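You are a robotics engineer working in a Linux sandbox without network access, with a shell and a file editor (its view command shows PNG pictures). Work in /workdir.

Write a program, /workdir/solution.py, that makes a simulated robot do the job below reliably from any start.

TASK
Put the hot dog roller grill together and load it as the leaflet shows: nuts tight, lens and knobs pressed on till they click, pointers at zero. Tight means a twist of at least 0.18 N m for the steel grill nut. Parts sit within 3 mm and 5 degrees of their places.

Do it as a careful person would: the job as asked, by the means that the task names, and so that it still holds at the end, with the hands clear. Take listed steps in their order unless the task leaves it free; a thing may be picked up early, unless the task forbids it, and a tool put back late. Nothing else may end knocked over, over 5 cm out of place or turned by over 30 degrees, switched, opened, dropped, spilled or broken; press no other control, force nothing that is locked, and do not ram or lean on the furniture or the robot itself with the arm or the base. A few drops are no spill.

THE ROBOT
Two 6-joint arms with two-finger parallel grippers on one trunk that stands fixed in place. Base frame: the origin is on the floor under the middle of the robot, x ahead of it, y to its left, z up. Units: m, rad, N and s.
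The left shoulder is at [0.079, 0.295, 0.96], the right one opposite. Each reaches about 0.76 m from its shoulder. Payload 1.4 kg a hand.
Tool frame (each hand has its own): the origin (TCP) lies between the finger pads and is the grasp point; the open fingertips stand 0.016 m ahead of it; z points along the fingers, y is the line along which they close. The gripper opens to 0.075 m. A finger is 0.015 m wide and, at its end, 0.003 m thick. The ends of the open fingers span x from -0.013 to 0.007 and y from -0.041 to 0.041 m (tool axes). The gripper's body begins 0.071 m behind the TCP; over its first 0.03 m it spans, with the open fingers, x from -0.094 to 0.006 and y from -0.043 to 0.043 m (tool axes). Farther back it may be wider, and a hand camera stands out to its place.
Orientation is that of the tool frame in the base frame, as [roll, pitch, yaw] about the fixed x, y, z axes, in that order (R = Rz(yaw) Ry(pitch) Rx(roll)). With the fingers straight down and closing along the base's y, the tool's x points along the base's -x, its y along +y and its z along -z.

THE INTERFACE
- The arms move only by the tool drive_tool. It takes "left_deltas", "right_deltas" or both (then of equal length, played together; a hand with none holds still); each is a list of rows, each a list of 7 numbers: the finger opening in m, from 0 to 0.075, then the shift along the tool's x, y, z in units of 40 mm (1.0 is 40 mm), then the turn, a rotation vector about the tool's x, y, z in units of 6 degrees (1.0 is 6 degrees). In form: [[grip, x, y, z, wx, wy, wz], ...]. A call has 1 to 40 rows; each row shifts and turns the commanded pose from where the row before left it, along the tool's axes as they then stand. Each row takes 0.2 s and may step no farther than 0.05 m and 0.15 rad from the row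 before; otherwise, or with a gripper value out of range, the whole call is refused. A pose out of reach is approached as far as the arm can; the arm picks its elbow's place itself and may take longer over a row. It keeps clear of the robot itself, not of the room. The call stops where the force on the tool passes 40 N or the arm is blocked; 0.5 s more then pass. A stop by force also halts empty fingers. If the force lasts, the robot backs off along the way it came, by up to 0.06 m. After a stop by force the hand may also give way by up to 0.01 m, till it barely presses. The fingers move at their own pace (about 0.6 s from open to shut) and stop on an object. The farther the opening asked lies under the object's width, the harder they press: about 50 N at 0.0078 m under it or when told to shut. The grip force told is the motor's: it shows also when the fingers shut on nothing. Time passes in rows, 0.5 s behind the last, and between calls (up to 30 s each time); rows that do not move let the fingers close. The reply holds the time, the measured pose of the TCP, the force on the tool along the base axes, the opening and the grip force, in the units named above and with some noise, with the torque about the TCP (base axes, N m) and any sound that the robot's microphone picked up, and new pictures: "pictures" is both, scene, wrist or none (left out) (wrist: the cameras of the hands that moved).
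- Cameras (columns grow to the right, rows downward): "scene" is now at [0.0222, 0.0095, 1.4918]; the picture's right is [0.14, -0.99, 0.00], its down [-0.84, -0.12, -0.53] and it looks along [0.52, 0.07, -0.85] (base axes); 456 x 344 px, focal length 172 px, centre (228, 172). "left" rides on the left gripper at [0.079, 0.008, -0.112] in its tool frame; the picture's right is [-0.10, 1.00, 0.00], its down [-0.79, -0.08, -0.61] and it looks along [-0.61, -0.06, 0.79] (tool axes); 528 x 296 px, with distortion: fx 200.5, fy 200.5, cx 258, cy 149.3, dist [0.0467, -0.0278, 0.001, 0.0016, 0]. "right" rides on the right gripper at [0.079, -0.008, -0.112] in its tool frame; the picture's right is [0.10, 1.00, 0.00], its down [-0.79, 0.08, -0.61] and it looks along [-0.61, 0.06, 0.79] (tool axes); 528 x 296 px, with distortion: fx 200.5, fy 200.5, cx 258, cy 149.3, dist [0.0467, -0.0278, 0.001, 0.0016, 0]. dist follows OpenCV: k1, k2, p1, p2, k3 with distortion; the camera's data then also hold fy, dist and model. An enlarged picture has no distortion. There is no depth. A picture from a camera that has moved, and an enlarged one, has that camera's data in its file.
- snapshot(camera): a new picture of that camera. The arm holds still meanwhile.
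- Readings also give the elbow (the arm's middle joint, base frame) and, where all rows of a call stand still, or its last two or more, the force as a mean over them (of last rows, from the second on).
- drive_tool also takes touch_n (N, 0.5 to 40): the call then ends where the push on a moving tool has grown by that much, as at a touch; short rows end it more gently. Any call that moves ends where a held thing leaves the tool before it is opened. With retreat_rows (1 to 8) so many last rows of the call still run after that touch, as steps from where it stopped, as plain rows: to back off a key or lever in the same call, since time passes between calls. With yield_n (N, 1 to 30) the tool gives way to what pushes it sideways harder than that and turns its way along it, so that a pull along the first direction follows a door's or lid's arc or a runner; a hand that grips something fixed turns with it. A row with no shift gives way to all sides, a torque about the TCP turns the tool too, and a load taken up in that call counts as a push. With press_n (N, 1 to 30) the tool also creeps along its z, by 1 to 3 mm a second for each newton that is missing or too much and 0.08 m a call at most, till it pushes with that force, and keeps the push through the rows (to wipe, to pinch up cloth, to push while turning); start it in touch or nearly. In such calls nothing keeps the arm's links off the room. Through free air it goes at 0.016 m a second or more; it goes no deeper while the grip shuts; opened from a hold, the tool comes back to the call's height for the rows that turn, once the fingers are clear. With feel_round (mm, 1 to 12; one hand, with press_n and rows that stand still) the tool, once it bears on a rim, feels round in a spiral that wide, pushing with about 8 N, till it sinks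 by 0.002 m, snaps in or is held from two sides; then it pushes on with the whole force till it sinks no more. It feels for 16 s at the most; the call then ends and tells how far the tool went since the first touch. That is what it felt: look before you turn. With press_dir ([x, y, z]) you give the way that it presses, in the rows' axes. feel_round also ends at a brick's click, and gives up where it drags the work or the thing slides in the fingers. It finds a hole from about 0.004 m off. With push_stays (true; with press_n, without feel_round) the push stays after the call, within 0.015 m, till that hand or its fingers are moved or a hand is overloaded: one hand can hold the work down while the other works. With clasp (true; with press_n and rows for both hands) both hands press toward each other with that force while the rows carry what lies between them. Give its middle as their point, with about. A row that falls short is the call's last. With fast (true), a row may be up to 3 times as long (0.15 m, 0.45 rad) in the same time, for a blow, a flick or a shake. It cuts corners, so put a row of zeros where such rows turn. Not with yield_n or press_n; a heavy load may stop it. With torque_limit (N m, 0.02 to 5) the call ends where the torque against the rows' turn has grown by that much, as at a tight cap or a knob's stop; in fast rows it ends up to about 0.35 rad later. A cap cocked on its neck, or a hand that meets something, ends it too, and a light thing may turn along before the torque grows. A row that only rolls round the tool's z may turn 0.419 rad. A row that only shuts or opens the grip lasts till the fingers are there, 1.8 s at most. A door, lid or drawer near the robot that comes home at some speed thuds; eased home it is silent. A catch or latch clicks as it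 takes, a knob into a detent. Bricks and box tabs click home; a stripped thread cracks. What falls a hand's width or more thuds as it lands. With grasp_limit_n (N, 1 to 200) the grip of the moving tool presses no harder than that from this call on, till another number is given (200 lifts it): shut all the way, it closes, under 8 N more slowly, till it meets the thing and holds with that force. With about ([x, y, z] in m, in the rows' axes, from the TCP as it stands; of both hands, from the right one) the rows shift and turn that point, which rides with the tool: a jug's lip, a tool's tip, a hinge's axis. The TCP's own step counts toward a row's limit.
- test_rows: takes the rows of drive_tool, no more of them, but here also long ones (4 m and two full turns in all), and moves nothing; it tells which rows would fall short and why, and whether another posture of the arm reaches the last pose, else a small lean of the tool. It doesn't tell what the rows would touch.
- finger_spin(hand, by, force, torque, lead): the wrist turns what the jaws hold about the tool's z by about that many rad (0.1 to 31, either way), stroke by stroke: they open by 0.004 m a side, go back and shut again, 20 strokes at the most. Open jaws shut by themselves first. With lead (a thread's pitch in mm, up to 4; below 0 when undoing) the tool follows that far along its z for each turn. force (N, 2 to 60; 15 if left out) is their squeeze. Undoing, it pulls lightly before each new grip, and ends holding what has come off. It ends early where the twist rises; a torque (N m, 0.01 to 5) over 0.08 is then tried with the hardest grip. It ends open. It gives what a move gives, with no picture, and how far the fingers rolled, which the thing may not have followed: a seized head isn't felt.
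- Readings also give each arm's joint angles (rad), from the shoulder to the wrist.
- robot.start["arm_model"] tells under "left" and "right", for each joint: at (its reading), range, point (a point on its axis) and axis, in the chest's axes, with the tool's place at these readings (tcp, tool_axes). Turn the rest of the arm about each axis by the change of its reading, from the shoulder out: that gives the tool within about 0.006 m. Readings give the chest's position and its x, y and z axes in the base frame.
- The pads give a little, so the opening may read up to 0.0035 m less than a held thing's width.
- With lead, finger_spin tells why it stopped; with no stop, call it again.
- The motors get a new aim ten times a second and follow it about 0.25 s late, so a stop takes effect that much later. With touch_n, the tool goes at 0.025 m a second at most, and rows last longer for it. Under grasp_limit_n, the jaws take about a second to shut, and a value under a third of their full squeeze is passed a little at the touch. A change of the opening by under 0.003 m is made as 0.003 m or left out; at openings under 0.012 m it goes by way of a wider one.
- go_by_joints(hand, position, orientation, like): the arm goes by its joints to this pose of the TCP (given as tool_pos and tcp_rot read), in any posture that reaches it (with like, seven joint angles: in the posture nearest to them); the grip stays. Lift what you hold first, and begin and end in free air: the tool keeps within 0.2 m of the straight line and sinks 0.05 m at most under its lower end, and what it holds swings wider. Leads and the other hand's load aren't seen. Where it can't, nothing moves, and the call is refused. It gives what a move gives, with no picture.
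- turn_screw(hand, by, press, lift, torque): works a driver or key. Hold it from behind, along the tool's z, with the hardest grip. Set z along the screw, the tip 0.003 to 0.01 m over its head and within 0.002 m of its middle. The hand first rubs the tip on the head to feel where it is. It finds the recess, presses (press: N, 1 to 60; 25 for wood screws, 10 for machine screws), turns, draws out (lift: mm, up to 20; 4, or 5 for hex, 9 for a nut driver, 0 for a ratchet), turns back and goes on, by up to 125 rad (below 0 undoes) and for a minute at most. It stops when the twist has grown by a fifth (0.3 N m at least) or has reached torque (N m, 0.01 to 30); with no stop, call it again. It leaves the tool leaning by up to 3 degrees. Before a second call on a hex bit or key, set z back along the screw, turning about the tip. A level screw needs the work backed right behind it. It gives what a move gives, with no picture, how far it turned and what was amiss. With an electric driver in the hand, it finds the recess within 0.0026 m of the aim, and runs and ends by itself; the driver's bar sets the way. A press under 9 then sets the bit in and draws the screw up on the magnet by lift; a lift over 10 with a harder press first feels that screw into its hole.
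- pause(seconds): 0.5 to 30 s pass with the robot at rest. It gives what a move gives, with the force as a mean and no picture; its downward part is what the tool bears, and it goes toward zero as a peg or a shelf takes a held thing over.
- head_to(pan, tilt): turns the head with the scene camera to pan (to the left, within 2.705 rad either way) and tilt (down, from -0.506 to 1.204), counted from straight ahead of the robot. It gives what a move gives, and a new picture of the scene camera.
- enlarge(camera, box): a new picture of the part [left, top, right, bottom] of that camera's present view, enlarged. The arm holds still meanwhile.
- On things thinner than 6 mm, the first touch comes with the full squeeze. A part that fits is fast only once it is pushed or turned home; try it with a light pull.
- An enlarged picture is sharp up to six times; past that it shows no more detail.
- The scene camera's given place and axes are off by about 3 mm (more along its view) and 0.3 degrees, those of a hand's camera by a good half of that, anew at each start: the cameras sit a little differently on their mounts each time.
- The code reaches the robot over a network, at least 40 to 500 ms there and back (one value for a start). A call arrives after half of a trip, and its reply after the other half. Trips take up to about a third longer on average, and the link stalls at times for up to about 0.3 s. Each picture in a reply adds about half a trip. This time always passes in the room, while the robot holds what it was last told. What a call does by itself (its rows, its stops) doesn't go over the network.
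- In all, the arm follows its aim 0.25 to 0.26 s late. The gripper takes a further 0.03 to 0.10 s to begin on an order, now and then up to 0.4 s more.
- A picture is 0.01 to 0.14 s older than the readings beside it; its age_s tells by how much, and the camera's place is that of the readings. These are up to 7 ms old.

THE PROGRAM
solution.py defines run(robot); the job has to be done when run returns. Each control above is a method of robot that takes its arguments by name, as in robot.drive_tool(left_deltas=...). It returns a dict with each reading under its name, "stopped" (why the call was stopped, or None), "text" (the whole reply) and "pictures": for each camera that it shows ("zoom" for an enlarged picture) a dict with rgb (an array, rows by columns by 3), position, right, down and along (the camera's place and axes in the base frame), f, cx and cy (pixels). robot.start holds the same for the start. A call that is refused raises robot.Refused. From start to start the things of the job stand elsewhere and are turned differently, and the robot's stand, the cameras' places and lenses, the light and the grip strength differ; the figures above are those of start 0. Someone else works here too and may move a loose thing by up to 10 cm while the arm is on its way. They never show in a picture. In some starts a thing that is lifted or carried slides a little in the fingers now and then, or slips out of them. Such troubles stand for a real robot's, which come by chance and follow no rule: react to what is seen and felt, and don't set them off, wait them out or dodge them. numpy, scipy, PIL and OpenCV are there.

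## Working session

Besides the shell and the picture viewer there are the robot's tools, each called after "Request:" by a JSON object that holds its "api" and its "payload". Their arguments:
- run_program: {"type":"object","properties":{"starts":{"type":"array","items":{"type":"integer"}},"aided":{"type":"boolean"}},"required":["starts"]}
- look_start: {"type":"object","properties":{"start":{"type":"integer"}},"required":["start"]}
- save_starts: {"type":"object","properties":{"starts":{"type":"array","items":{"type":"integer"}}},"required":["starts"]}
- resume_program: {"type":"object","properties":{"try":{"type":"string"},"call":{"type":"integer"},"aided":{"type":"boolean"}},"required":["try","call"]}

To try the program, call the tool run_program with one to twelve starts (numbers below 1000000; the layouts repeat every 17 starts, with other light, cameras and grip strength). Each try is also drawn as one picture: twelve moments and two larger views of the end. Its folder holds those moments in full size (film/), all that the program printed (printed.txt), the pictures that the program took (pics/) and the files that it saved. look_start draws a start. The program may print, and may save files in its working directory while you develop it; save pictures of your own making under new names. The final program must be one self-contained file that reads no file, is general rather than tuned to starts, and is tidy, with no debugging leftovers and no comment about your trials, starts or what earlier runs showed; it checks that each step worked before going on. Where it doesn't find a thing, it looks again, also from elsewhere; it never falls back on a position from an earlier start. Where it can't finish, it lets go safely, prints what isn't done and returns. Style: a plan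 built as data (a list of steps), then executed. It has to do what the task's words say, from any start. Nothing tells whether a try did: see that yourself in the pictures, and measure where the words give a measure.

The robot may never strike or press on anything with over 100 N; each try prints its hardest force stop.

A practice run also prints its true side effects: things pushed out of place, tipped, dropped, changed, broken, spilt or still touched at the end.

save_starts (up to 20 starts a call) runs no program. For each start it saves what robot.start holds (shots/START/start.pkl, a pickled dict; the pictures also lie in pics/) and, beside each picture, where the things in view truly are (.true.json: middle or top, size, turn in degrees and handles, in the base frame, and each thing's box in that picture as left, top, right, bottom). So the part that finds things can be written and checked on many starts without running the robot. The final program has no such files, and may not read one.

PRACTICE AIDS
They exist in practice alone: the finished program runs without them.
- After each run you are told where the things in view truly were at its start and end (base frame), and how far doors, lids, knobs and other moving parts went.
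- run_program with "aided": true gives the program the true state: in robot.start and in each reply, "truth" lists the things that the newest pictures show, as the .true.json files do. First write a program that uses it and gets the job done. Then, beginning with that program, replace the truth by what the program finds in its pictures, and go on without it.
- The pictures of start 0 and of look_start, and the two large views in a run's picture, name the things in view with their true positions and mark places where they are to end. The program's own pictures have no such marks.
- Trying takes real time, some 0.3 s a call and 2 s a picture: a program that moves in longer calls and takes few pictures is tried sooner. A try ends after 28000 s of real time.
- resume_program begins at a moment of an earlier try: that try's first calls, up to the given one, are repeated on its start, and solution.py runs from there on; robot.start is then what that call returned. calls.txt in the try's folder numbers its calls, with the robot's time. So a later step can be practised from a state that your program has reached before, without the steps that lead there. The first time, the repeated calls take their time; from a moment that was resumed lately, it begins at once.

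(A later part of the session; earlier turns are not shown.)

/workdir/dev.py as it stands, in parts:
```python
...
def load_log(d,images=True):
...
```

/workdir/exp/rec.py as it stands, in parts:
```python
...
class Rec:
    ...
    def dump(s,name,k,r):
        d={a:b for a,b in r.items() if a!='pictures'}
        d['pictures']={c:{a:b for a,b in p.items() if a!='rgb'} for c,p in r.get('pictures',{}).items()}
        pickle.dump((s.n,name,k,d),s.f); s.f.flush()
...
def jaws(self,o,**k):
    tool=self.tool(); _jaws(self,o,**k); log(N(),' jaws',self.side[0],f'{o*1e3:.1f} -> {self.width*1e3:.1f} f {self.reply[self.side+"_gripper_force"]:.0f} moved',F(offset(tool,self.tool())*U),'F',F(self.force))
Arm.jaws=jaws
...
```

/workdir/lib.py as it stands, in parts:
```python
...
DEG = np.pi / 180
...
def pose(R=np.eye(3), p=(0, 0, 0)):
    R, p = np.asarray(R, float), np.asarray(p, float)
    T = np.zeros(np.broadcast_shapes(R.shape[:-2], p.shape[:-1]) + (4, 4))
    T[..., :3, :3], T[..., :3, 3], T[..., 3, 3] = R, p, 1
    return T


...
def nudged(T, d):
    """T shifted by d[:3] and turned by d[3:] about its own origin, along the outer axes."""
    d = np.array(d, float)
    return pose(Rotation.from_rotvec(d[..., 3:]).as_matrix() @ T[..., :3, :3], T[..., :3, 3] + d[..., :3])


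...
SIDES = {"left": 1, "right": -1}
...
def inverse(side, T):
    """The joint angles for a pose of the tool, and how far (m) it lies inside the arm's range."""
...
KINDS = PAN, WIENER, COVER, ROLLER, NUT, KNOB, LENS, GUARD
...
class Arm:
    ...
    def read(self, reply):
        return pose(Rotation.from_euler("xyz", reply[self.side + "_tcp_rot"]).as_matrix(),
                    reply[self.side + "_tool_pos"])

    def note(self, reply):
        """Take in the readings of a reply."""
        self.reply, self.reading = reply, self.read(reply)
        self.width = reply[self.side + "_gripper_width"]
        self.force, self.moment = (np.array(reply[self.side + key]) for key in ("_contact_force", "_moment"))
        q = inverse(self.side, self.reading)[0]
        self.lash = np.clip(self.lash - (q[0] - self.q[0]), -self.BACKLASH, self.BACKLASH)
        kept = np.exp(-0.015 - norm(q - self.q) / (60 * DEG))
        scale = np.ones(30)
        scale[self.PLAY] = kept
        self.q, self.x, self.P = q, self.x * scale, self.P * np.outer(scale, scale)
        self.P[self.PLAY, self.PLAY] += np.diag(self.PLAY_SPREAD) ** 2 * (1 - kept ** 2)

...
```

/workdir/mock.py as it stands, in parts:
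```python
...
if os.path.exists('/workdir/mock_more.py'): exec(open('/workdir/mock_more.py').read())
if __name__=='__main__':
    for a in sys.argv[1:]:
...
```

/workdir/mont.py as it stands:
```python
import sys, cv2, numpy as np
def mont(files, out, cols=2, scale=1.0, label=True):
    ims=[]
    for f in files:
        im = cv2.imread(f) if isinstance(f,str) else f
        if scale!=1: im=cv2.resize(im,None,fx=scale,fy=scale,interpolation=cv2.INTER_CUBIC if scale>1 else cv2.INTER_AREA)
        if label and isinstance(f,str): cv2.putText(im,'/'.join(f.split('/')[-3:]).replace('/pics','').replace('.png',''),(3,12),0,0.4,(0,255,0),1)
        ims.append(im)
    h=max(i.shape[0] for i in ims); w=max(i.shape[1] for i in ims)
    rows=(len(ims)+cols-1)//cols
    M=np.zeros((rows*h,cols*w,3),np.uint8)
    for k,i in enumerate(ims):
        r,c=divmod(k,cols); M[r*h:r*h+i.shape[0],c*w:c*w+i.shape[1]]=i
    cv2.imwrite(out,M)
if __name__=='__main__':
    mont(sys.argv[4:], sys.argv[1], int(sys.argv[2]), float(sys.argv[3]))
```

```bash
cd /workdir && sed -n 1,75p runs/014_start7/trace.txt | cut -c1-190
```

```text
#1  swing l q [-57 -17 114 80 90 0] miss [-0.2 0.4 -0.6 -0.2 -0.3 0.4] t 3
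#2  swing r q [-57 -17 114 80 90 -0] miss [-1.6 1.5 -0.8 0.3 0.1 -0.4] t 6
#13 == [1, 4, 2, 5, 2, 2, 1, 1]
#14  swing r q [33 38 52 65 90 0] miss [-0.0 2.5 -1.8 -0.1 -0.1 0.3] t 25
#15 SEE r fingers ok share 0.78 n 124 off [-0.6 1.5 2.1 0.1 -0.1 -0.0] sd [0.19 0.14 0.23 0.15 0.21 0.29] tool [-0.0 -0.0 -0.0 -0.0 0.0 -0.0] 0.0s
#16 SEE r grill ok share 0.61 n 475 off [5.8 11.3 7.6 1.3 -1.4 2.2] sd [0.42 0.37 0.44 0.20 0.18 0.14] tool [-2.3 -1.7 -3.7 -1.3 1.3 -2.2] 0.7s
#17 SEE r grill ok share 0.67 n 828 off [-0.1 -0.0 -0.1 0.0 0.0 0.1] sd [0.17 0.14 0.18 0.08 0.08 0.06] tool [-0.2 0.2 0.1 -0.0 -0.0 -0.1] 0.8s
#18  swing r q [27 22 106 11 85 53] miss [0.6 -0.3 2.1 0.3 -0.2 -0.3] t 31
#19 SEE r grill ok share 0.65 n 746 off [-0.4 0.7 0.7 0.1 -0.4 0.3] sd [0.15 0.10 0.12 0.07 0.08 0.06] tool [1.2 -0.1 -0.0 0.0 0.4 -0.2] 0.7s
#20  swing r q [37 38 69 46 90 -58] miss [-0.6 1.6 -1.7 -0.4 0.1 0.2] t 36
#21 SEE r grill ok share 0.71 n 583 off [-0.3 0.6 0.1 0.2 -0.0 0.0] sd [0.11 0.23 0.20 0.10 0.08 0.05] tool [0.2 0.2 0.1 -0.2 -0.1 -0.1] 0.6s
#21 == drip pan right 5.0 [107.6 -302.7 -0.0] yaw 14.9
#22  swing r q [6 50 81 8 83 -10] miss [2.7 0.1 -1.6 0.2 -0.2 -0.0] t 42
#23 SEE r pan ok share 0.63 n 367 off [-1.0 -0.4 -1.9 -0.8 0.2 0.1] sd [0.19 0.10 0.14 0.13 0.07 0.11] tool [1.1 0.7 2.0 0.4 -0.2 0.0] 0.4s
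#24   mv r way [16.3 3.1 -21.8 -0.6 -0.0 -0.0] miss [-0.2 1.4 -2.4 -0.3 0.3 0.1] lead [0.0 0.0 0.0 0.0 0.0 0.0] F [-2.6 0.1 0.7] M [-0.01 -0.01 -0.01] w 21.9
#25   mv r way [13.4 5.0 -19.2 -0.3 0.3 0.1] miss [0.9 1.8 -2.2 -0.1 0.3 0.1] lead [0.0 0.0 0.0 0.0 0.0 0.0] F [-1.4 -0.1 0.4] M [0.03 0.00 0.02] w 21.9
#26   mv r way [0.9 1.8 -2.2 -0.1 0.3 0.1] miss [0.1 0.6 -1.8 -0.1 0.4 0.1] lead [0.6 1.3 -1.6 -0.1 0.2 0.1] F [-0.2 -1.2 0.0] M [0.04 0.00 0.04] w 21.9
#27   mv r way [0.1 0.6 -1.8 -0.1 0.4 0.1] miss [-0.1 -0.2 -0.4 0.2 -0.2 0.0] lead [0.7 1.7 -2.8 -0.2 0.5 0.1] F [-0.8 -0.1 0.4] M [-0.02 0.00 0.05] w 21.9
#28  jaws r 0.0 -> 2.1 f 56 moved [0.4 -0.1 0.3 -0.0 -0.0 -0.1] F [-1.0 -0.3 0.5]
#29   mv r way [0.0 0.0 30.0 0.0 0.0 0.0] miss [10.2 0.9 21.6 0.3 -3.2 -0.0] lead [0.7 1.7 -2.8 -0.2 0.5 0.1] F [0.6 0.6 -2.1] M [0.07 -0.01 0.01] w 2.1
#30 SEE r pan ok share 0.57 n 373 off [0.1 0.5 -1.9 -0.1 -0.5 -0.2] sd [0.15 0.11 0.13 0.12 0.06 0.12] tool [0.0 0.1 -0.1 0.0 0.0 -0.0] 0.5s
#31  swing r q [27 60 45 55 54 -59] miss [4.6 5.6 7.8 1.1 -1.7 0.7] t 56
#32 SEE r pan ok share 0.61 n 368 off [-0.1 -0.0 -0.2 -0.0 0.2 0.1] sd [0.09 0.14 0.10 0.05 0.10 0.09] tool [-0.0 0.0 -0.0 -0.0 0.0 -0.0] 0.4s
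#33 SEE r grill ok share 0.59 n 113 off [-0.1 -1.5 0.1 0.2 0.1 -0.3] sd [0.33 0.70 0.60 0.17 0.20 0.09] tool [-0.2 1.6 -0.1 -0.1 -0.2 0.2] 0.4s
#34   mv r way [4.3 5.2 -34.1 1.4 -1.7 0.4] miss [0.4 0.7 -10.3 0.4 0.2 0.5] lead [0.0 0.0 0.0 0.0 0.0 0.0] F [2.5 1.5 3.7] M [-0.44 0.05 -0.06] w 2.4
#35   mv r way [0.4 0.7 -10.3 0.4 0.2 0.5] miss [0.5 0.9 -9.1 0.4 0.2 0.4] lead [0.3 0.5 -5.6 0.3 0.1 0.3] F [-1.9 0.8 2.7] M [-0.45 0.02 -0.12] w 2.4
#36   mv r way [0.5 0.9 -9.1 0.4 0.2 0.4] miss [0.4 -0.1 -8.3 -0.2 0.1 0.2] lead [0.6 1.1 -11.2 0.6 0.2 0.6] F [-0.2 0.3 4.4] M [-0.43 0.05 -0.09] w 2.4
#37   mv r way [0.4 -0.1 -8.3 -0.2 0.1 0.2] miss [-0.2 -0.4 -6.0 -0.4 0.1 0.1] lead [0.9 1.0 -16.8 0.4 0.3 0.8] F [-3.9 -1.5 5.5] M [-0.41 0.01 -0.09] w 2.4
#38   mv r way [-0.2 -0.4 -6.0 -0.4 0.1 0.1] miss [-0.4 -1.2 -5.8 -0.6 0.1 -0.1] lead [0.7 0.7 -21.0 0.1 0.4 0.9] F [-3.6 -1.6 6.7] M [-0.33 -0.01 -0.09] w 2.4
#39   mv r way [-0.4 -1.2 -5.8 -0.6 0.1 -0.1] miss [-1.1 -6.1 -2.6 -2.3 0.4 -0.8] lead [0.4 -0.1 -25.0 -0.2 0.5 0.8] F [-0.8 -2.2 3.0] M [0.31 0.09 -0.02] w 2.4
#40   mv r way [-1.1 -6.1 -5.6 -2.3 0.4 -0.8] miss [-0.1 -6.3 0.4 -3.0 -0.3 -1.4] lead [-0.3 -4.3 -26.9 -0.5 0.7 0.5] F [-3.0 -2.1 3.9] M [0.46 -0.04 -0.10] w 2.1
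#41   mv r way [-0.1 -6.3 -2.6 -3.0 -0.3 -1.4] miss [-0.3 -5.6 -0.2 -3.0 0.0 -1.1] lead [-0.4 -7.5 -26.9 -2.1 0.6 -0.2] F [-0.8 -1.2 6.1] M [0.52 -0.04 0.04] w 2.1
#42   mv r way [-0.3 -5.6 -3.2 -3.0 0.0 -1.1] miss [-1.1 -4.1 -3.2 -2.0 -0.1 -0.9] lead [-0.5 -10.3 -26.9 -3.5 0.6 -0.8] F [-5.5 -1.9 4.3] M [0.53 -0.09 -0.01] w 2.1
#43   mv r way [-1.1 -4.1 -6.2 -2.0 -0.1 -0.9] miss [-0.7 -3.6 -3.6 -1.3 0.1 -0.5] lead [-1.1 -12.3 -26.9 -4.5 0.6 -1.2] F [-2.4 -2.8 5.2] M [0.55 -0.01 0.09] w 2.1
#44   mv r way [-0.7 -3.6 -6.6 -1.3 0.1 -0.5] miss [-0.8 -3.6 -5.5 -0.9 0.3 -0.4] lead [-1.5 -14.1 -26.9 -5.2 0.6 -1.5] F [0.3 -0.5 5.6] M [0.52 0.04 0.02] w 2.1
#45  jaws r 6.5 -> 6.3 f 2 moved [0.3 -4.1 -4.3 -1.3 -0.1 -0.8] F [-1.9 -2.3 6.9]
#46   mv r way [-0.1 -18.8 23.3 0.0 0.0 0.0] miss [-0.6 6.3 23.3 3.8 0.2 0.6] lead [-1.9 -15.9 -26.9 -5.7 0.8 -1.7] F [1.1 0.9 2.0] M [0.02 -0.01 0.03] w 6.3
#46 == True [27.4 4.4 46.0] yaw -89.6 70.5 17.163579015
#46 == roller right 6.6 [-95.9 179.0 20.0] yaw -0.8
#47  swing r q [59 59 65 20 121 53] miss [2.0 2.2 -0.2 -0.1 -0.3 -0.1] t 78
#48 SEE r roller ok share 0.77 n 180 off [-2.0 1.8 3.2 0.4 0.1 -0.2] sd [0.40 0.13 0.22 0.44 0.15 0.09] tool [0.7 -1.6 -3.0 -0.4 0.0 0.0] 0.3s
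#49   mv r way [15.0 8.1 -12.9 0.3 -0.2 -0.1] miss [3.0 -1.8 -1.3 -0.1 0.2 -0.3] lead [0.0 0.0 0.0 0.0 0.0 0.0] F [-1.4 -3.6 0.5] M [0.04 0.04 0.02] w 36.3
#50   mv r way [3.0 -1.8 -1.3 -0.1 0.2 -0.3] miss [-0.7 0.5 -1.9 -0.2 0.2 0.0] lead [2.1 -1.2 -0.9 -0.1 0.2 -0.2] F [0.2 -0.6 -0.1] M [-0.01 0.01 -0.03] w 36.3
#51   mv r way [14.9 3.5 -17.2 -0.2 0.2 0.0] miss [-1.1 1.8 -1.2 -0.2 0.2 0.2] lead [2.1 -1.2 -0.9 -0.1 0.2 -0.2] F [-2.5 -2.3 1.1] M [0.01 0.00 0.00] w 36.3
#52   mv r way [-1.1 1.8 -1.2 -0.2 0.2 0.2] miss [-1.5 0.3 -1.0 -0.0 0.0 0.2] lead [1.3 0.0 -1.8 -0.2 0.3 -0.0] F [0.8 0.7 -0.5] M [0.00 -0.01 0.02] w 36.3
#53   mv r way [-1.5 0.3 -1.0 -0.0 0.0 0.2] miss [-0.9 -0.1 -0.2 -0.0 0.0 0.1] lead [0.3 0.3 -2.4 -0.2 0.3 0.1] F [-2.0 -1.2 -0.3] M [-0.02 0.01 -0.03] w 36.3
#54  jaws r 0.0 -> 20.7 f 57 moved [-0.1 0.2 0.1 0.2 0.1 -0.2] F [-1.1 0.1 -0.1]
#55   mv r way [0.0 0.0 30.0 0.0 0.0 0.0] miss [4.2 2.4 15.0 0.9 -1.2 -0.5] lead [0.3 0.3 -2.4 -0.2 0.3 0.1] F [1.1 1.3 -2.3] M [0.06 0.04 0.01] w 20.7
#56 SEE r roller ok share 0.78 n 269 off [0.3 -0.3 0.5 -0.0 -0.3 0.1] sd [0.12 0.15 0.21 1.51 0.13 0.10] tool [0.0 -0.0 0.0 -0.0 -0.0 0.0] 0.0s
#57  swing r q [22 62 53 21 58 -70] miss [6.7 5.4 10.5 1.1 -2.1 0.4] t 95
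#58 SEE r roller ok share 0.74 n 277 off [0.0 0.1 0.1 0.1 0.1 -0.1] sd [0.09 0.09 0.16 0.10 1.50 0.07] tool [0.0 -0.0 0.0 0.0 -0.0 -0.0] 0.0s
#59 SEE r grill ok share 0.77 n 269 off [1.1 -0.6 0.2 0.2 -0.4 -0.1] sd [0.19 0.22 0.27 0.14 0.07 0.08] tool [-0.4 1.2 -0.6 -0.2 0.4 0.1] 0.1s
#60   mv r way [7.7 2.9 -5.0 1.2 -2.4 0.2] miss [4.5 1.9 4.4 0.7 -1.2 0.2] lead [0.0 0.0 0.0 0.0 0.0 0.0] F [-2.1 -0.9 -0.4] M [-0.01 0.04 -0.01] w 20.7
#61   mv r way [4.5 1.9 4.4 0.7 -1.2 0.2] miss [3.3 0.9 5.3 0.6 -1.2 0.0] lead [3.2 1.3 3.1 0.3 -0.3 0.1] F [-1.8 0.3 -1.4] M [-0.03 0.01 -0.02] w 20.7
#62   mv r way [3.3 0.9 5.3 0.6 -1.2 0.0] miss [1.9 0.8 3.5 0.5 -1.3 0.1] lead [5.5 1.9 6.8 0.6 -0.6 0.1] F [-2.8 -0.7 -1.5] M [-0.01 0.04 0.01] w 20.7
#63   mv r way [1.9 0.8 3.5 0.5 -1.3 0.1] miss [0.1 0.3 2.9 0.2 -1.0 0.3] lead [6.9 2.5 9.3 1.0 -1.0 0.2] F [-3.0 -1.3 -1.4] M [-0.05 -0.01 0.00] w 20.7
#64   mv r way [0.1 0.3 2.9 0.2 -1.0 0.3] miss [-0.4 -0.2 1.9 0.0 -0.8 0.1] lead [6.9 2.7 11.3 1.1 -1.3 0.4] F [-0.6 0.6 -1.4] M [-0.02 0.01 -0.01] w 20.7
#65   mv r way [-0.4 -0.2 1.9 0.0 -0.8 0.1] miss [1.2 0.5 4.9 0.1 -0.8 0.0] lead [6.7 2.5 12.6 1.1 -1.6 0.4] F [-3.7 -1.4 -2.1] M [-0.01 -0.05 -0.01] w 20.7
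#66   mv r way [1.2 0.5 1.9 0.1 -0.8 0.0] miss [-0.1 -0.1 -0.9 -0.0 -0.6 -0.0] lead [7.5 2.9 16.1 1.2 -1.9 0.4] F [-2.5 0.2 -1.3] M [-0.03 0.03 -0.03] w 20.7
#67   mv r way [-0.1 -0.1 -3.9 -0.0 -0.6 -0.0] miss [-0.7 -0.6 -2.1 -0.2 -0.1 -0.1] lead [7.5 2.8 16.1 1.2 -2.2 0.4] F [1.1 0.0 -1.6] M [-0.06 0.03 0.01] w 20.7
#68   mv r way [-0.7 -0.6 -5.1 -0.2 -0.1 -0.1] miss [-1.2 -0.4 -3.5 -0.2 0.2 -0.1] lead [7.1 2.5 16.1 1.1 -2.3 0.3] F [0.2 0.8 -0.8] M [-0.03 0.04 0.03] w 20.7
#69   mv r way [-1.2 -0.4 -6.5 -0.2 0.2 -0.1] miss [-0.3 -0.7 -3.4 -0.1 0.1 -0.1] lead [6.5 2.3 16.1 1.0 -2.2 0.3] F [-2.4 -1.0 -1.0] M [0.02 -0.02 0.04] w 20.7
#70   mv r way [-0.3 -0.7 -6.4 -0.1 0.1 -0.1] miss [-0.3 -0.5 -6.0 -0.2 0.2 -0.0] lead [6.4 2.0 16.1 0.9 -2.1 0.2] F [1.3 0.0 -0.5] M [-0.02 0.04 0.05] w 20.7
#71   mv r way [-0.3 -0.5 -9.0 -0.2 0.2 -0.0] miss [0.3 -0.5 -7.1 -0.2 0.2 -0.1] lead [6.2 1.7 16.1 0.9 -2.0 0.2] F [0.2 0.6 -1.1] M [-0.04 0.01 -0.01] w 20.7
#72   mv r way [0.3 -0.5 -10.1 -0.2 0.2 -0.1] miss [0.4 0.1 -7.5 -0.1 -0.0 -0.1] lead [6.4 1.5 16.1 0.8 -1.9 0.1] F [-0.7 -0.5 -1.4] M [-0.06 -0.01 -0.04] w 20.7
#73   mv r way [0.4 0.1 17.5 -0.1 -0.0 -0.1] miss [1.5 1.2 5.2 0.1 -0.5 -0.1] lead [6.6 1.5 16.1 0.7 -1.9 0.1] F [-0.4 -0.3 -1.9] M [-0.01 -0.06 0.03] w 20.7
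#74 SEE r roller ok share 0.71 n 240 off [-0.0 0.0 -0.0 0.0 0.1 -0.0] sd [0.08 0.08 0.14 0.09 1.50 0.05] tool [0.0 0.0 -0.0 0.0 0.0 -0.0] 0.3s
#75 SEE r grill ok share 0.73 n 245 off [0.6 0.3 1.8 0.1 -0.2 -0.0] sd [0.22 0.20 0.19 0.11 0.07 0.10] tool [-0.3 -0.1 -1.9 -0.1 0.2 -0.0] 0.1s
#76   mv r way [1.8 1.3 3.1 0.2 -0.7 -0.1] miss [0.1 1.1 -0.0 0.3 -0.4 0.2] lead [6.6 1.5 16.1 0.7 -1.9 0.1] F [3.2 1.2 -1.6] M [-0.02 -0.03 0.02] w 20.7
#77   mv r way [0.1 1.1 -0.0 0.3 -0.4 0.2] miss [-0.6 0.6 -0.6 0.1 -0.2 0.0] lead [6.7 2.3 16.1 0.9 -2.2 0.2] F [3.3 1.7 -2.1] M [-0.06 0.03 0.00] w 20.7
#78   mv r way [-0.6 0.6 -0.6 0.1 -0.2 0.0] miss [-0.6 0.7 0.2 0.1 -0.2 0.0] lead [6.2 2.7 15.6 0.9 -2.3 0.2] F [0.6 0.6 -1.2] M [-0.04 0.02 0.02] w 20.7
#79   mv r way [-0.6 0.7 0.2 0.1 -0.2 0.0] miss [1.1 1.3 2.5 0.2 -0.3 -0.0] lead [5.8 3.2 15.8 1.0 -2.4 0.3] F [3.7 0.4 -1.1] M [-0.04 0.06 0.01] w 20.7
#80   mv r way [1.1 1.3 2.5 0.2 -0.3 -0.0] miss [0.0 0.8 2.3 0.0 0.2 0.3] lead [6.6 4.1 17.5 1.2 -2.6 0.3] F [-1.8 -0.6 -2.0] M [-0.02 -0.04 0.00] w 20.7
#81   mv r way [0.0 0.8 2.3 0.0 0.2 0.3] miss [-0.4 -0.3 -1.8 -0.2 0.2 0.0] lead [6.7 4.7 19.1 1.2 -2.5 0.4] F [-2.0 -0.8 -1.7] M [-0.02 0.00 -0.01] w 20.7
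#82   mv r way [-0.4 -0.3 -4.8 -0.2 0.2 0.0] miss [-0.6 -0.2 -5.3 -0.1 0.2 0.1] lead [6.4 4.5 17.8 1.0 -2.4 0.5] F [0.6 0.9 -0.9] M [0.00 0.06 -0.02] w 20.7
```

```bash
cd /workdir && ls runs/014_start7/film; cd runs/014_start7; python3 ../../mont.py ../../v/a.png 3 0.8 o_0023_pan.jpg o_0030_pan.jpg o_0033_grill.jpg o_0056_roller.jpg o_0059_grill.jpg o_0015_fingers.jpg
```

```text
00_0s.png
01_25s.png
02_36s.png
03_57s.png
04_78s.png
05_95s.png
06_111s.png
07_125s.png
08_157s.png
09_190s.png
10_211s.png
11_237s.png
```

View /workdir/v/a.png

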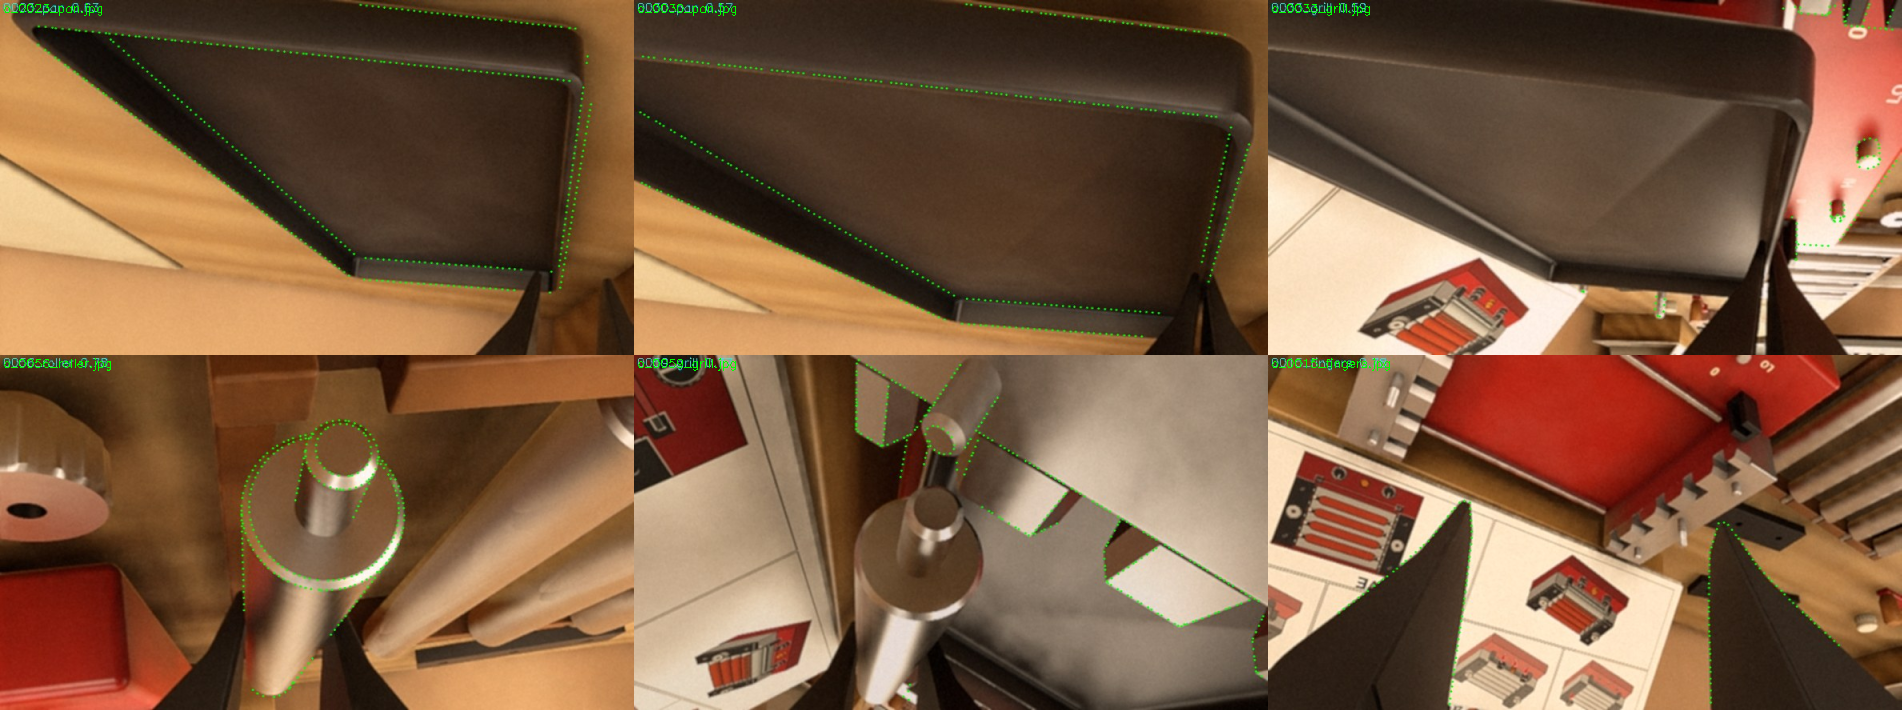

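View /workdir/runs/014_start7/film.png

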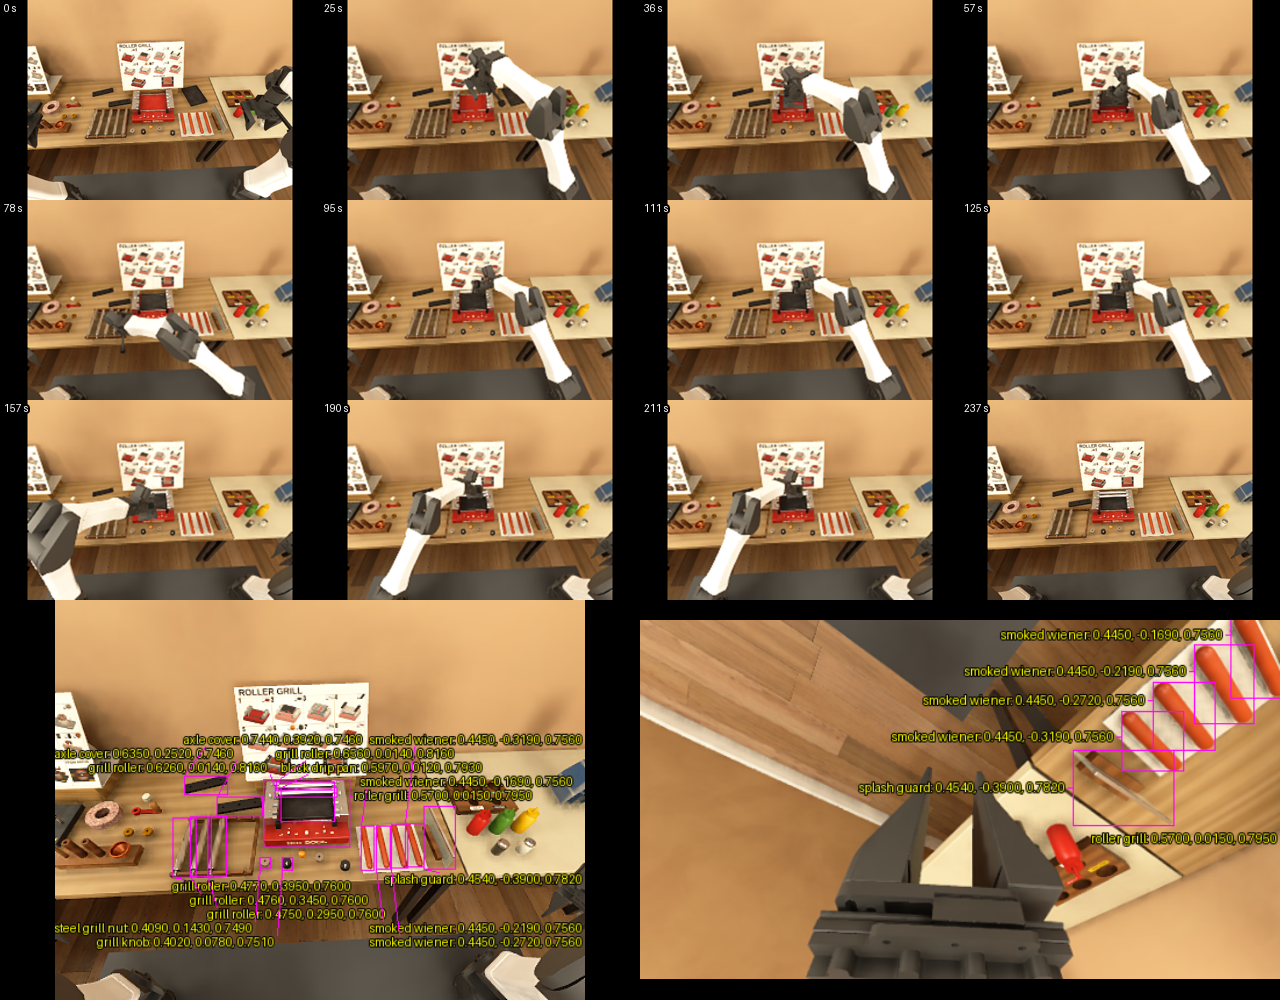

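```bash
cd /workdir && sed -n '76,200p' runs/014_start7/trace.txt | cut -c1-190 | awk 'NR>52 && NR<84' ; cat >> exp/rec.py <<'E'
def dump_state(job,name):
    pickle.dump(dict(grill=job.scene.grill,fixtures=[(next((k.name for k in KINDS if k.stand is s),None),T) for s,T in job.scene.fixtures[3:]],things=[(t.kind.name,t.T,t.placed) for t in job.scene.things],fix=job.head.fix,
        arms=[dict({k:getattr(a,k) for k in ('x','P','aim','q','lash','lead','opening','grip','calibrated','mount','reading')},held=job.scene.things.index(a.held) if a.held else None) for a in job.arms]),open(name,'wb'))
E
```

```text
#133   mv l way [0.1 -1.4 -0.1 -0.4 -0.0 -0.1] miss [0.1 -1.3 0.1 -0.5 -0.3 -0.2] lead [0.6 -5.2 -1.3 -0.8 -0.3 -0.7] F [-1.7 1.6 -0.4] M [0.17 -0.01 0.12] w 21.0
#134   mv l way [0.1 -1.3 0.1 -0.5 -0.3 -0.2] miss [0.0 -1.2 -0.1 -0.5 -0.3 -0.1] lead [0.6 -6.1 -1.2 -1.1 -0.5 -0.9] F [-1.7 0.5 1.1] M [0.20 0.00 0.09] w 21.0
#135   mv l way [0.0 -1.2 -0.1 -0.5 -0.3 -0.1] miss [-1.0 -0.7 1.3 -0.2 0.2 -0.2] lead [0.7 -6.9 -1.3 -1.5 -0.6 -1.0] F [-0.6 0.4 1.4] M [0.22 0.07 0.09] w 21.0
#136   mv l way [-1.0 -0.7 -1.7 -0.2 0.2 -0.2] miss [-1.2 -0.5 -1.6 0.0 0.6 -0.1] lead [0.0 -7.4 -0.3 -1.6 -0.5 -1.1] F [1.0 0.5 2.0] M [0.26 0.06 0.09] w 21.0
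#137   mv l way [-1.2 -0.5 -4.6 0.0 0.6 -0.1] miss [-0.9 -0.6 -3.9 -0.1 0.6 0.1] lead [-0.6 -7.7 -0.3 -1.6 -0.1 -1.2] F [-0.8 0.6 1.1] M [0.18 0.01 0.06] w 21.0
#138   mv l way [-0.9 -0.6 -6.9 -0.1 0.6 0.1] miss [-0.8 -0.5 -6.5 -0.1 0.6 0.1] lead [-1.0 -8.0 -0.3 -1.6 0.1 -1.1] F [-1.8 1.0 1.2] M [0.24 0.03 0.08] w 21.0
#139   mv l way [-0.8 -0.5 -9.5 -0.1 0.6 0.1] miss [-1.3 0.1 -8.4 -0.0 0.4 -0.0] lead [-1.4 -8.2 -0.3 -1.7 0.4 -1.1] F [-3.2 1.3 2.1] M [0.25 0.03 0.04] w 21.0
#140   mv l way [-1.3 0.1 7.6 -0.0 0.4 -0.0] miss [3.5 3.8 8.1 0.8 -1.5 0.9] lead [-2.1 -8.2 -0.3 -1.7 0.6 -1.1] F [-2.8 2.7 -1.5] M [-0.03 -0.04 0.08] w 21.0
#141 SEE l roller FAIL share 0.37 n 98 off [0.0 0.1 0.1 0.0 0.0 -0.0] sd [0.12 0.18 0.22 0.17 1.50 0.10] tool [0.0 0.0 0.0 0.0 0.0 0.0] 0.3s
#142 SEE l grill ok share 0.79 n 82 off [-0.2 -1.2 0.8 -0.2 -0.0 -0.2] sd [0.32 0.37 0.43 0.14 0.13 0.06] tool [0.3 1.0 -0.8 0.1 0.0 0.2] 0.1s
#143   mv l way [3.2 2.7 4.9 0.7 -1.5 0.7] miss [3.4 2.6 5.4 0.8 -1.5 0.5] lead [-2.1 -8.2 -0.3 -1.7 0.6 -1.1] F [-2.5 1.9 -0.1] M [0.01 0.00 -0.03] w 21.0
#144   mv l way [3.4 2.6 5.4 0.8 -1.5 0.5] miss [2.7 2.8 4.4 0.5 -1.7 0.5] lead [0.3 -6.4 3.5 -1.4 0.3 -0.8] F [2.2 -0.7 -1.1] M [-0.03 -0.02 0.00] w 21.0
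#145   mv l way [2.7 2.8 4.4 0.5 -1.7 0.5] miss [2.1 2.6 4.7 0.5 -1.5 0.3] lead [2.2 -4.4 6.6 -1.0 -0.0 -0.5] F [2.9 -1.1 -1.2] M [0.02 0.04 0.02] w 21.0
#146   mv l way [2.1 2.6 4.7 0.5 -1.5 0.3] miss [2.3 0.8 3.9 -0.0 -1.6 0.1] lead [3.6 -2.6 9.9 -0.7 -0.4 -0.2] F [0.9 -0.9 -1.2] M [0.01 0.02 -0.02] w 21.0
#147   mv l way [2.3 0.8 3.9 -0.0 -1.6 0.1] miss [0.9 1.2 0.4 0.1 -1.2 0.1] lead [5.3 -2.0 12.6 -0.7 -0.7 -0.1] F [2.9 -1.3 -1.7] M [0.03 0.04 0.03] w 21.0
#148   mv l way [0.9 1.2 0.4 0.1 -1.2 0.1] miss [1.2 0.9 1.4 -0.1 -1.3 0.3] lead [5.9 -1.2 12.9 -0.7 -1.0 -0.1] F [0.6 -0.1 -0.9] M [-0.01 0.03 0.03] w 21.0
#149   mv l way [1.2 0.9 -1.6 -0.1 -1.3 0.3] miss [-0.1 1.0 -1.3 -0.1 -0.9 0.3] lead [6.7 -0.5 13.8 -0.7 -1.3 0.1] F [0.3 0.6 -1.6] M [-0.01 -0.01 0.02] w 21.0
#150   mv l way [-0.1 1.0 -4.3 -0.1 -0.9 0.3] miss [0.4 0.4 1.8 0.0 -0.5 0.1] lead [6.7 -0.0 13.8 -0.8 -1.8 0.3] F [2.4 -0.8 -1.2] M [0.03 0.02 -0.01] w 21.0
#151   mv l way [0.4 0.4 -1.2 0.0 -0.5 0.1] miss [-0.5 0.3 -1.0 0.1 -0.1 0.1] lead [6.9 0.1 13.8 -0.8 -2.0 0.3] F [4.0 -1.8 -1.3] M [0.00 0.05 0.00] w 21.0
#152   mv l way [-0.5 0.3 -4.0 0.1 -0.1 0.1] miss [-0.5 0.2 -0.0 0.1 -0.0 0.1] lead [6.6 0.3 13.8 -0.8 -2.1 0.4] F [1.1 -0.5 -1.4] M [0.03 0.03 -0.01] w 21.0
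#153   mv l way [-0.5 0.2 -3.0 0.1 -0.0 0.1] miss [-0.8 0.1 -2.6 0.1 0.2 0.1] lead [6.4 0.4 13.8 -0.7 -2.1 0.4] F [1.4 -0.1 -0.4] M [0.03 0.01 -0.12] w 21.0
#154   mv l way [-0.8 0.1 -5.6 0.1 0.2 0.1] miss [-1.2 0.6 -4.4 0.3 0.4 0.2] lead [6.0 0.5 13.8 -0.6 -2.0 0.5] F [-0.7 -0.2 0.2] M [-0.16 -0.02 -0.16] w 21.0
#155   mv l way [-1.2 0.6 -7.4 0.3 0.4 0.2] miss [-1.1 0.6 -6.9 0.3 0.5 0.2] lead [5.4 0.8 13.8 -0.5 -1.8 0.6] F [-0.5 1.2 -0.1] M [-0.16 0.01 -0.16] w 21.0
#156   mv l way [-1.1 0.6 18.1 0.3 0.5 0.2] miss [1.2 -0.8 4.4 -0.0 -0.3 -0.1] lead [4.9 1.1 13.8 -0.4 -1.6 0.7] F [-0.3 -0.1 -1.0] M [-0.03 0.01 -0.05] w 21.0
#157 SEE l roller ok share 0.46 n 95 off [-0.0 0.4 0.2 0.0 0.1 -0.0] sd [0.13 0.21 0.21 0.16 1.50 0.10] tool [0.0 0.0 0.0 0.0 -0.0 -0.0] 0.3s
#158 SEE l grill ok share 0.75 n 76 off [1.1 0.5 1.0 -0.1 -0.1 0.2] sd [0.31 0.35 0.39 0.14 0.12 0.07] tool [-0.9 -0.8 -1.1 0.1 0.1 -0.2] 0.1s
#159   mv l way [2.1 -0.4 1.3 -0.1 -0.5 0.1] miss [2.1 -0.5 0.6 -0.2 -0.6 0.3] lead [4.9 1.1 13.8 -0.4 -1.6 0.7] F [-3.6 1.5 -1.3] M [0.02 -0.05 0.01] w 21.0
#160   mv l way [2.1 -0.5 0.6 -0.2 -0.6 0.3] miss [0.1 -1.7 -0.8 -0.2 -0.0 -0.5] lead [6.3 0.7 14.3 -0.5 -1.9 0.9] F [-2.4 1.6 -2.3] M [0.00 -0.01 0.04] w 21.0
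#161   mv l way [0.1 -1.7 -0.8 -0.2 -0.0 -0.5] miss [0.1 -1.3 -1.1 -0.1 -0.1 -0.4] lead [6.4 -0.5 13.7 -0.6 -1.9 0.6] F [-1.1 0.9 -0.7] M [0.01 -0.02 0.01] w 21.0
#162   mv l way [0.1 -1.3 -1.1 -0.1 -0.1 -0.4] miss [0.2 -1.4 -0.9 -0.1 -0.1 -0.5] lead [6.5 -1.4 12.9 -0.7 -2.0 0.3] F [-1.1 -0.2 -0.9] M [0.04 0.00 0.00] w 21.0
#163   mv l way [0.2 -1.4 -0.9 -0.1 -0.1 -0.5] miss [-0.7 0.1 -2.2 0.1 0.1 -0.1] lead [6.7 -2.4 12.2 -0.8 -2.0 -0.0] F [-1.2 0.3 -1.4] M [0.01 0.02 0.01] w 21.0
```

```bash
cd /workdir && cat > track.py <<'E'
from dev import *
from lib import *
def tracks(d):
    L=load_log(d,False); out={h:[] for h in SIDES}
    rd=lambda r,h: pose(Rotation.from_euler('xyz',r[h+'_tcp_rot']).as_matrix(),r[h+'_tool_pos'])
    aim={h:rd(L[0][3],h) for h in SIDES}; last={h:(inverse(h,aim[h])[0],)*2 for h in SIDES}
    for n,name,k,r in L[1:]:
        for h in SIDES:
            if h+'_deltas' in k:
                for row in k[h+'_deltas']: aim[h]=aim[h]@nudged(np.eye(4),np.array(row[1:])*np.repeat((0.04,6*DEG),3))
                if r['stopped']: aim[h]=rd(r,h)
                c,q=inverse(h,aim[h])[0],inverse(h,rd(r,h))[0]
                out[h].append(dict(n=n,c=c,q=q,c0=last[h][0],q0=last[h][1],rows=len(k[h+'_deltas']),F=np.array(r[h+'_contact_force']),M=np.array(r[h+'_moment']),w=r[h+'_gripper_width'],g=r[h+'_gripper_force'],side=h)); last[h]=(c,q)
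    return out
if __name__=='__main__':
    T=tracks('runs/014_start7')
    for h,lo,hi in (('right',22,29),('right',47,54),('right',57,100)):
        for t in T[h]:
            if lo<=t['n']<=hi: print(t['n'],t['rows'],'dcmd',' '.join(f'{x:5.2f}' for x in ((t['c']-t['c0'])/DEG).clip(-9,9)),' dq',' '.join(f'{x:5.2f}' for x in ((t['q']-t['q0'])/DEG).clip(-9,9)),' c-q',' '.join(f'{x:5.2f}' for x in (t['c']-t['q'])/DEG))
E
python3 track.py
```

```text
22 18 dcmd -9.00  9.00  9.00 -9.00 -8.24  9.00  dq -9.00  9.00  9.00 -9.00 -7.79  9.00  c-q -0.08  0.62 -0.62 -0.25 -0.19  0.11
24 3 dcmd  0.68  5.37 -5.50  0.42  0.92 -0.18  dq  0.38  5.54 -5.66 -0.19  0.46  0.03  c-q  0.22  0.44 -0.45  0.37  0.27 -0.10
25 2 dcmd  0.24  5.15 -6.03  0.85  0.14  0.20  dq  0.26  4.83 -5.33  0.46  0.29  0.07  c-q  0.20  0.76 -1.15  0.76  0.12  0.03
26 1 dcmd  0.13  0.52 -0.81  0.53  0.07  0.03  dq  0.12  0.23 -0.33  0.03  0.07  0.10  c-q  0.21  1.05 -1.64  1.26  0.13 -0.04
27 1 dcmd  0.05  0.37 -0.59  0.51  0.03 -0.04  dq  0.14  0.67 -1.35  1.35  0.19 -0.08  c-q  0.12  0.75 -0.88  0.42 -0.03 -0.00
28 1 dcmd  0.00  0.00  0.00  0.00  0.00  0.00  dq -0.03  0.07 -0.21  0.14  0.05  0.06  c-q  0.16  0.68 -0.67  0.28 -0.08 -0.06
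29 4 dcmd  0.02 -3.02 -1.69  4.95  0.19  0.03  dq -0.04 -1.18 -1.28  5.64 -0.08  0.02  c-q  0.22 -1.15 -1.08 -0.41  0.18 -0.04
47 20 dcmd  9.00  0.21  6.78 -9.00  9.00  9.00  dq  9.00 -0.97  9.00 -9.00  9.00  9.00  c-q  0.03  0.81 -1.45  0.57  0.31 -0.09
49 2 dcmd -1.17  4.22 -5.16  0.24 -0.71 -0.68  dq -0.77  4.61 -5.90  0.29 -0.24 -0.77  c-q -0.36  0.42 -0.71  0.51 -0.15  0.00
50 1 dcmd -0.25  0.32 -0.49  0.38 -0.10  0.01  dq -0.42  0.00 -0.13  0.07 -0.08 -0.12  c-q -0.20  0.74 -1.06  0.82 -0.17  0.13
51 2 dcmd -1.19  4.91 -6.13  0.63 -0.68 -1.15  dq -1.30  4.71 -5.52  0.32 -0.66 -0.98  c-q -0.09  0.94 -1.67  1.12 -0.19 -0.04
52 1 dcmd  0.34  0.43 -0.73  0.48 -0.06 -0.04  dq  0.27  0.71 -1.49  1.00 -0.05 -0.02  c-q -0.01  0.66 -0.92  0.61 -0.20 -0.05
53 1 dcmd  0.08 -0.08  0.32 -0.23 -0.03 -0.02  dq  0.06  0.04  0.11 -0.18 -0.03 -0.05  c-q  0.01  0.54 -0.70  0.55 -0.20 -0.02
54 1 dcmd  0.00  0.00  0.00  0.00  0.00  0.00  dq -0.02  0.06 -0.20  0.25 -0.03  0.33  c-q  0.03  0.48 -0.51  0.31 -0.16 -0.36
57 36 dcmd -9.00 -5.12  2.93 -6.65 -9.00 -9.00  dq -9.00 -5.77  2.74 -4.50 -9.00 -9.00  c-q  0.14  0.22 -1.33 -1.20 -0.34 -0.05
60 2 dcmd -0.23  0.55  2.67 -3.56  0.03 -0.04  dq  0.08  0.58  1.87 -3.77  0.03 -0.05  c-q -0.17  0.19 -0.53 -0.99 -0.34 -0.05
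61 1 dcmd -0.06  0.63 -1.63  0.60 -0.26 -0.00  dq -0.10  0.55 -0.80  0.21 -0.23 -0.06  c-q -0.13  0.27 -1.37 -0.60 -0.36  0.01
62 1 dcmd -0.07  0.21 -0.95  0.27 -0.17  0.10  dq -0.06  0.37 -1.19  0.88 -0.08  0.07  c-q -0.14  0.11 -1.13 -1.21 -0.46  0.04
63 1 dcmd -0.04  0.01 -0.25 -0.22 -0.18  0.09  dq -0.02  0.15 -0.12 -0.56  0.04  0.25  c-q -0.16 -0.04 -1.26 -0.87 -0.69 -0.12
64 1 dcmd -0.02 -0.31  0.36 -0.34 -0.17 -0.13  dq -0.03  0.01 -0.10 -0.09 -0.25 -0.04  c-q -0.15 -0.35 -0.79 -1.12 -0.61 -0.20
65 1 dcmd  0.25 -0.40  0.64 -0.46  0.04 -0.15  dq  0.13 -0.28  1.22 -0.84 -0.01 -0.12  c-q -0.04 -0.47 -1.37 -0.75 -0.56 -0.23
66 1 dcmd  0.02  0.04  0.02 -0.35  0.05 -0.05  dq -0.07  0.05 -0.58  0.27 -0.02 -0.04  c-q  0.05 -0.48 -0.77 -1.37 -0.49 -0.24
67 1 dcmd  0.03 -0.01  0.86 -1.07  0.11 -0.06  dq  0.01 -0.02  0.76 -1.23 -0.07 -0.03  c-q  0.07 -0.48 -0.67 -1.21 -0.32 -0.26
68 1 dcmd  0.03  0.06  0.56 -0.59  0.15 -0.05  dq  0.09  0.06  0.37 -0.59  0.11 -0.18  c-q  0.01 -0.48 -0.48 -1.20 -0.28 -0.13
69 1 dcmd  0.03  0.09  0.44 -0.42  0.10  0.05  dq  0.17  0.07  0.53 -0.55  0.08  0.07  c-q -0.12 -0.46 -0.58 -1.08 -0.26 -0.15
70 1 dcmd -0.00  0.19  0.26 -0.38  0.06  0.02  dq -0.10 -0.09  0.34 -0.39  0.05  0.08  c-q -0.03 -0.18 -0.66 -1.07 -0.24 -0.21
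71 1 dcmd -0.11  0.26  0.10 -0.21  0.03 -0.02  dq -0.11  0.04  0.35 -0.35 -0.08 -0.09  c-q -0.03  0.04 -0.91 -0.94 -0.13 -0.14
72 1 dcmd -0.11  0.32 -0.02 -0.18  0.08  0.03  dq -0.08  0.26 -0.02 -0.05 -0.03  0.09  c-q -0.05  0.10 -0.92 -1.06 -0.03 -0.20
73 3 dcmd -0.04 -1.81 -2.32  4.16  0.07 -0.04  dq -0.07 -1.00 -1.30  2.95 -0.04 -0.19  c-q -0.02 -0.71 -1.94  0.15  0.07 -0.05
76 1 dcmd  0.24  0.03  0.59 -0.86 -0.00 -0.03  dq  0.29 -0.04 -0.50  0.19  0.34  0.17  c-q -0.07 -0.65 -0.85 -0.89 -0.27 -0.25
77 1 dcmd  0.03 -0.11  0.47 -0.69 -0.11 -0.03  dq -0.27  0.03  0.01 -0.29 -0.19 -0.12  c-q  0.24 -0.78 -0.40 -1.30 -0.20 -0.15
78 1 dcmd  0.06 -0.15  0.49 -0.50  0.03  0.05  dq  0.14  0.02  0.15 -0.18  0.02  0.02  c-q  0.15 -0.95 -0.06 -1.61 -0.19 -0.13
79 1 dcmd  0.06 -0.15  0.37 -0.36  0.01  0.03  dq  0.13 -0.24  0.88 -0.43  0.05 -0.08  c-q  0.08 -0.86 -0.57 -1.54 -0.23 -0.01
80 1 dcmd  0.04  0.05 -0.29 -0.05 -0.02  0.10  dq  0.04 -0.16  0.63 -1.13  0.20  0.27  c-q  0.08 -0.65 -1.49 -0.46 -0.45 -0.19
81 1 dcmd  0.01  0.14 -0.71  0.75 -0.17 -0.09  dq -0.06 -0.01 -0.84  0.80 -0.29 -0.02  c-q  0.15 -0.51 -1.36 -0.51 -0.33 -0.26
82 1 dcmd -0.06  0.31  0.24 -0.34  0.04 -0.09  dq  0.02 -0.03 -0.06  0.10  0.05 -0.03  c-q  0.07 -0.16 -1.06 -0.95 -0.34 -0.32
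83 1 dcmd  0.03  0.23  0.16 -0.23  0.00 -0.05  dq -0.02  0.14 -0.16 -0.09 -0.08 -0.05  c-q  0.12 -0.07 -0.74 -1.10 -0.25 -0.32
84 1 dcmd -0.03 -0.75 -1.01  1.97  0.04 -0.03  dq -0.06 -0.15  0.05  1.14  0.11 -0.06  c-q  0.15 -0.66 -1.80 -0.27 -0.33 -0.29
87 1 dcmd -0.04  0.27  0.69 -0.94 -0.07 -0.11  dq  0.06  0.03 -0.45 -0.15 -0.01  0.04  c-q  0.05 -0.42 -0.65 -1.06 -0.39 -0.44
88 1 dcmd  0.07  0.15  0.55 -0.71 -0.07 -0.10  dq  0.09  0.05  0.75 -0.71  0.02  0.00  c-q  0.03 -0.32 -0.84 -1.06 -0.48 -0.54
89 1 dcmd  0.06  0.22  0.27 -0.49  0.01  0.00  dq -0.21  0.06  0.25 -0.44 -0.22 -0.19  c-q  0.31 -0.16 -0.83 -1.11 -0.25 -0.35
90 1 dcmd -0.21  0.28  0.15 -0.42  0.06  0.03  dq  0.21  0.03  0.14 -0.52  0.07 -0.17  c-q -0.11  0.09 -0.82 -1.01 -0.26 -0.14
91 1 dcmd  0.22  0.25  0.07 -0.13  0.05  0.11  dq -0.01  0.04  0.40 -0.36  0.04  0.02  c-q  0.11  0.29 -1.15 -0.78 -0.25 -0.05
92 1 dcmd -0.00  0.33 -0.05 -0.13  0.02  0.11  dq -0.02  0.33  0.00 -0.20 -0.05 -0.09  c-q  0.13  0.29 -1.20 -0.71 -0.17  0.14
93 1 dcmd -0.01  0.29  0.06 -0.27  0.05  0.16  dq  0.01  0.52 -0.13 -0.05 -0.00  0.49  c-q  0.11  0.06 -1.01 -0.94 -0.12 -0.19
94 1 dcmd  0.01  0.27  0.24 -0.60  0.04 -0.09  dq -0.00  0.07  0.19 -0.62 -0.04 -0.12  c-q  0.12  0.26 -0.96 -0.91 -0.04 -0.17
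95 1 dcmd  0.00  0.24  0.17 -0.32  0.07 -0.04  dq -0.15  0.36  0.13 -0.38 -0.03 -0.05  c-q  0.28  0.13 -0.92 -0.85  0.05 -0.15
96 3 dcmd -0.17 -1.93 -2.10  4.06  0.06 -0.02  dq  0.17 -0.90 -1.50  3.46  0.29 -0.04  c-q -0.07 -0.90 -1.51 -0.25 -0.19 -0.13
99 1 dcmd  0.17  0.18  0.52 -0.75  0.02  0.00  dq -0.00  0.06 -0.36 -0.02  0.07  0.06  c-q  0.11 -0.79 -0.63 -0.98 -0.24 -0.19
100 1 dcmd -0.02 -0.21  0.40 -0.61 -0.19  0.02  dq  0.01 -0.09  0.39 -0.44 -0.10  0.02  c-q  0.08 -0.90 -0.62 -1.15 -0.34 -0.19
```

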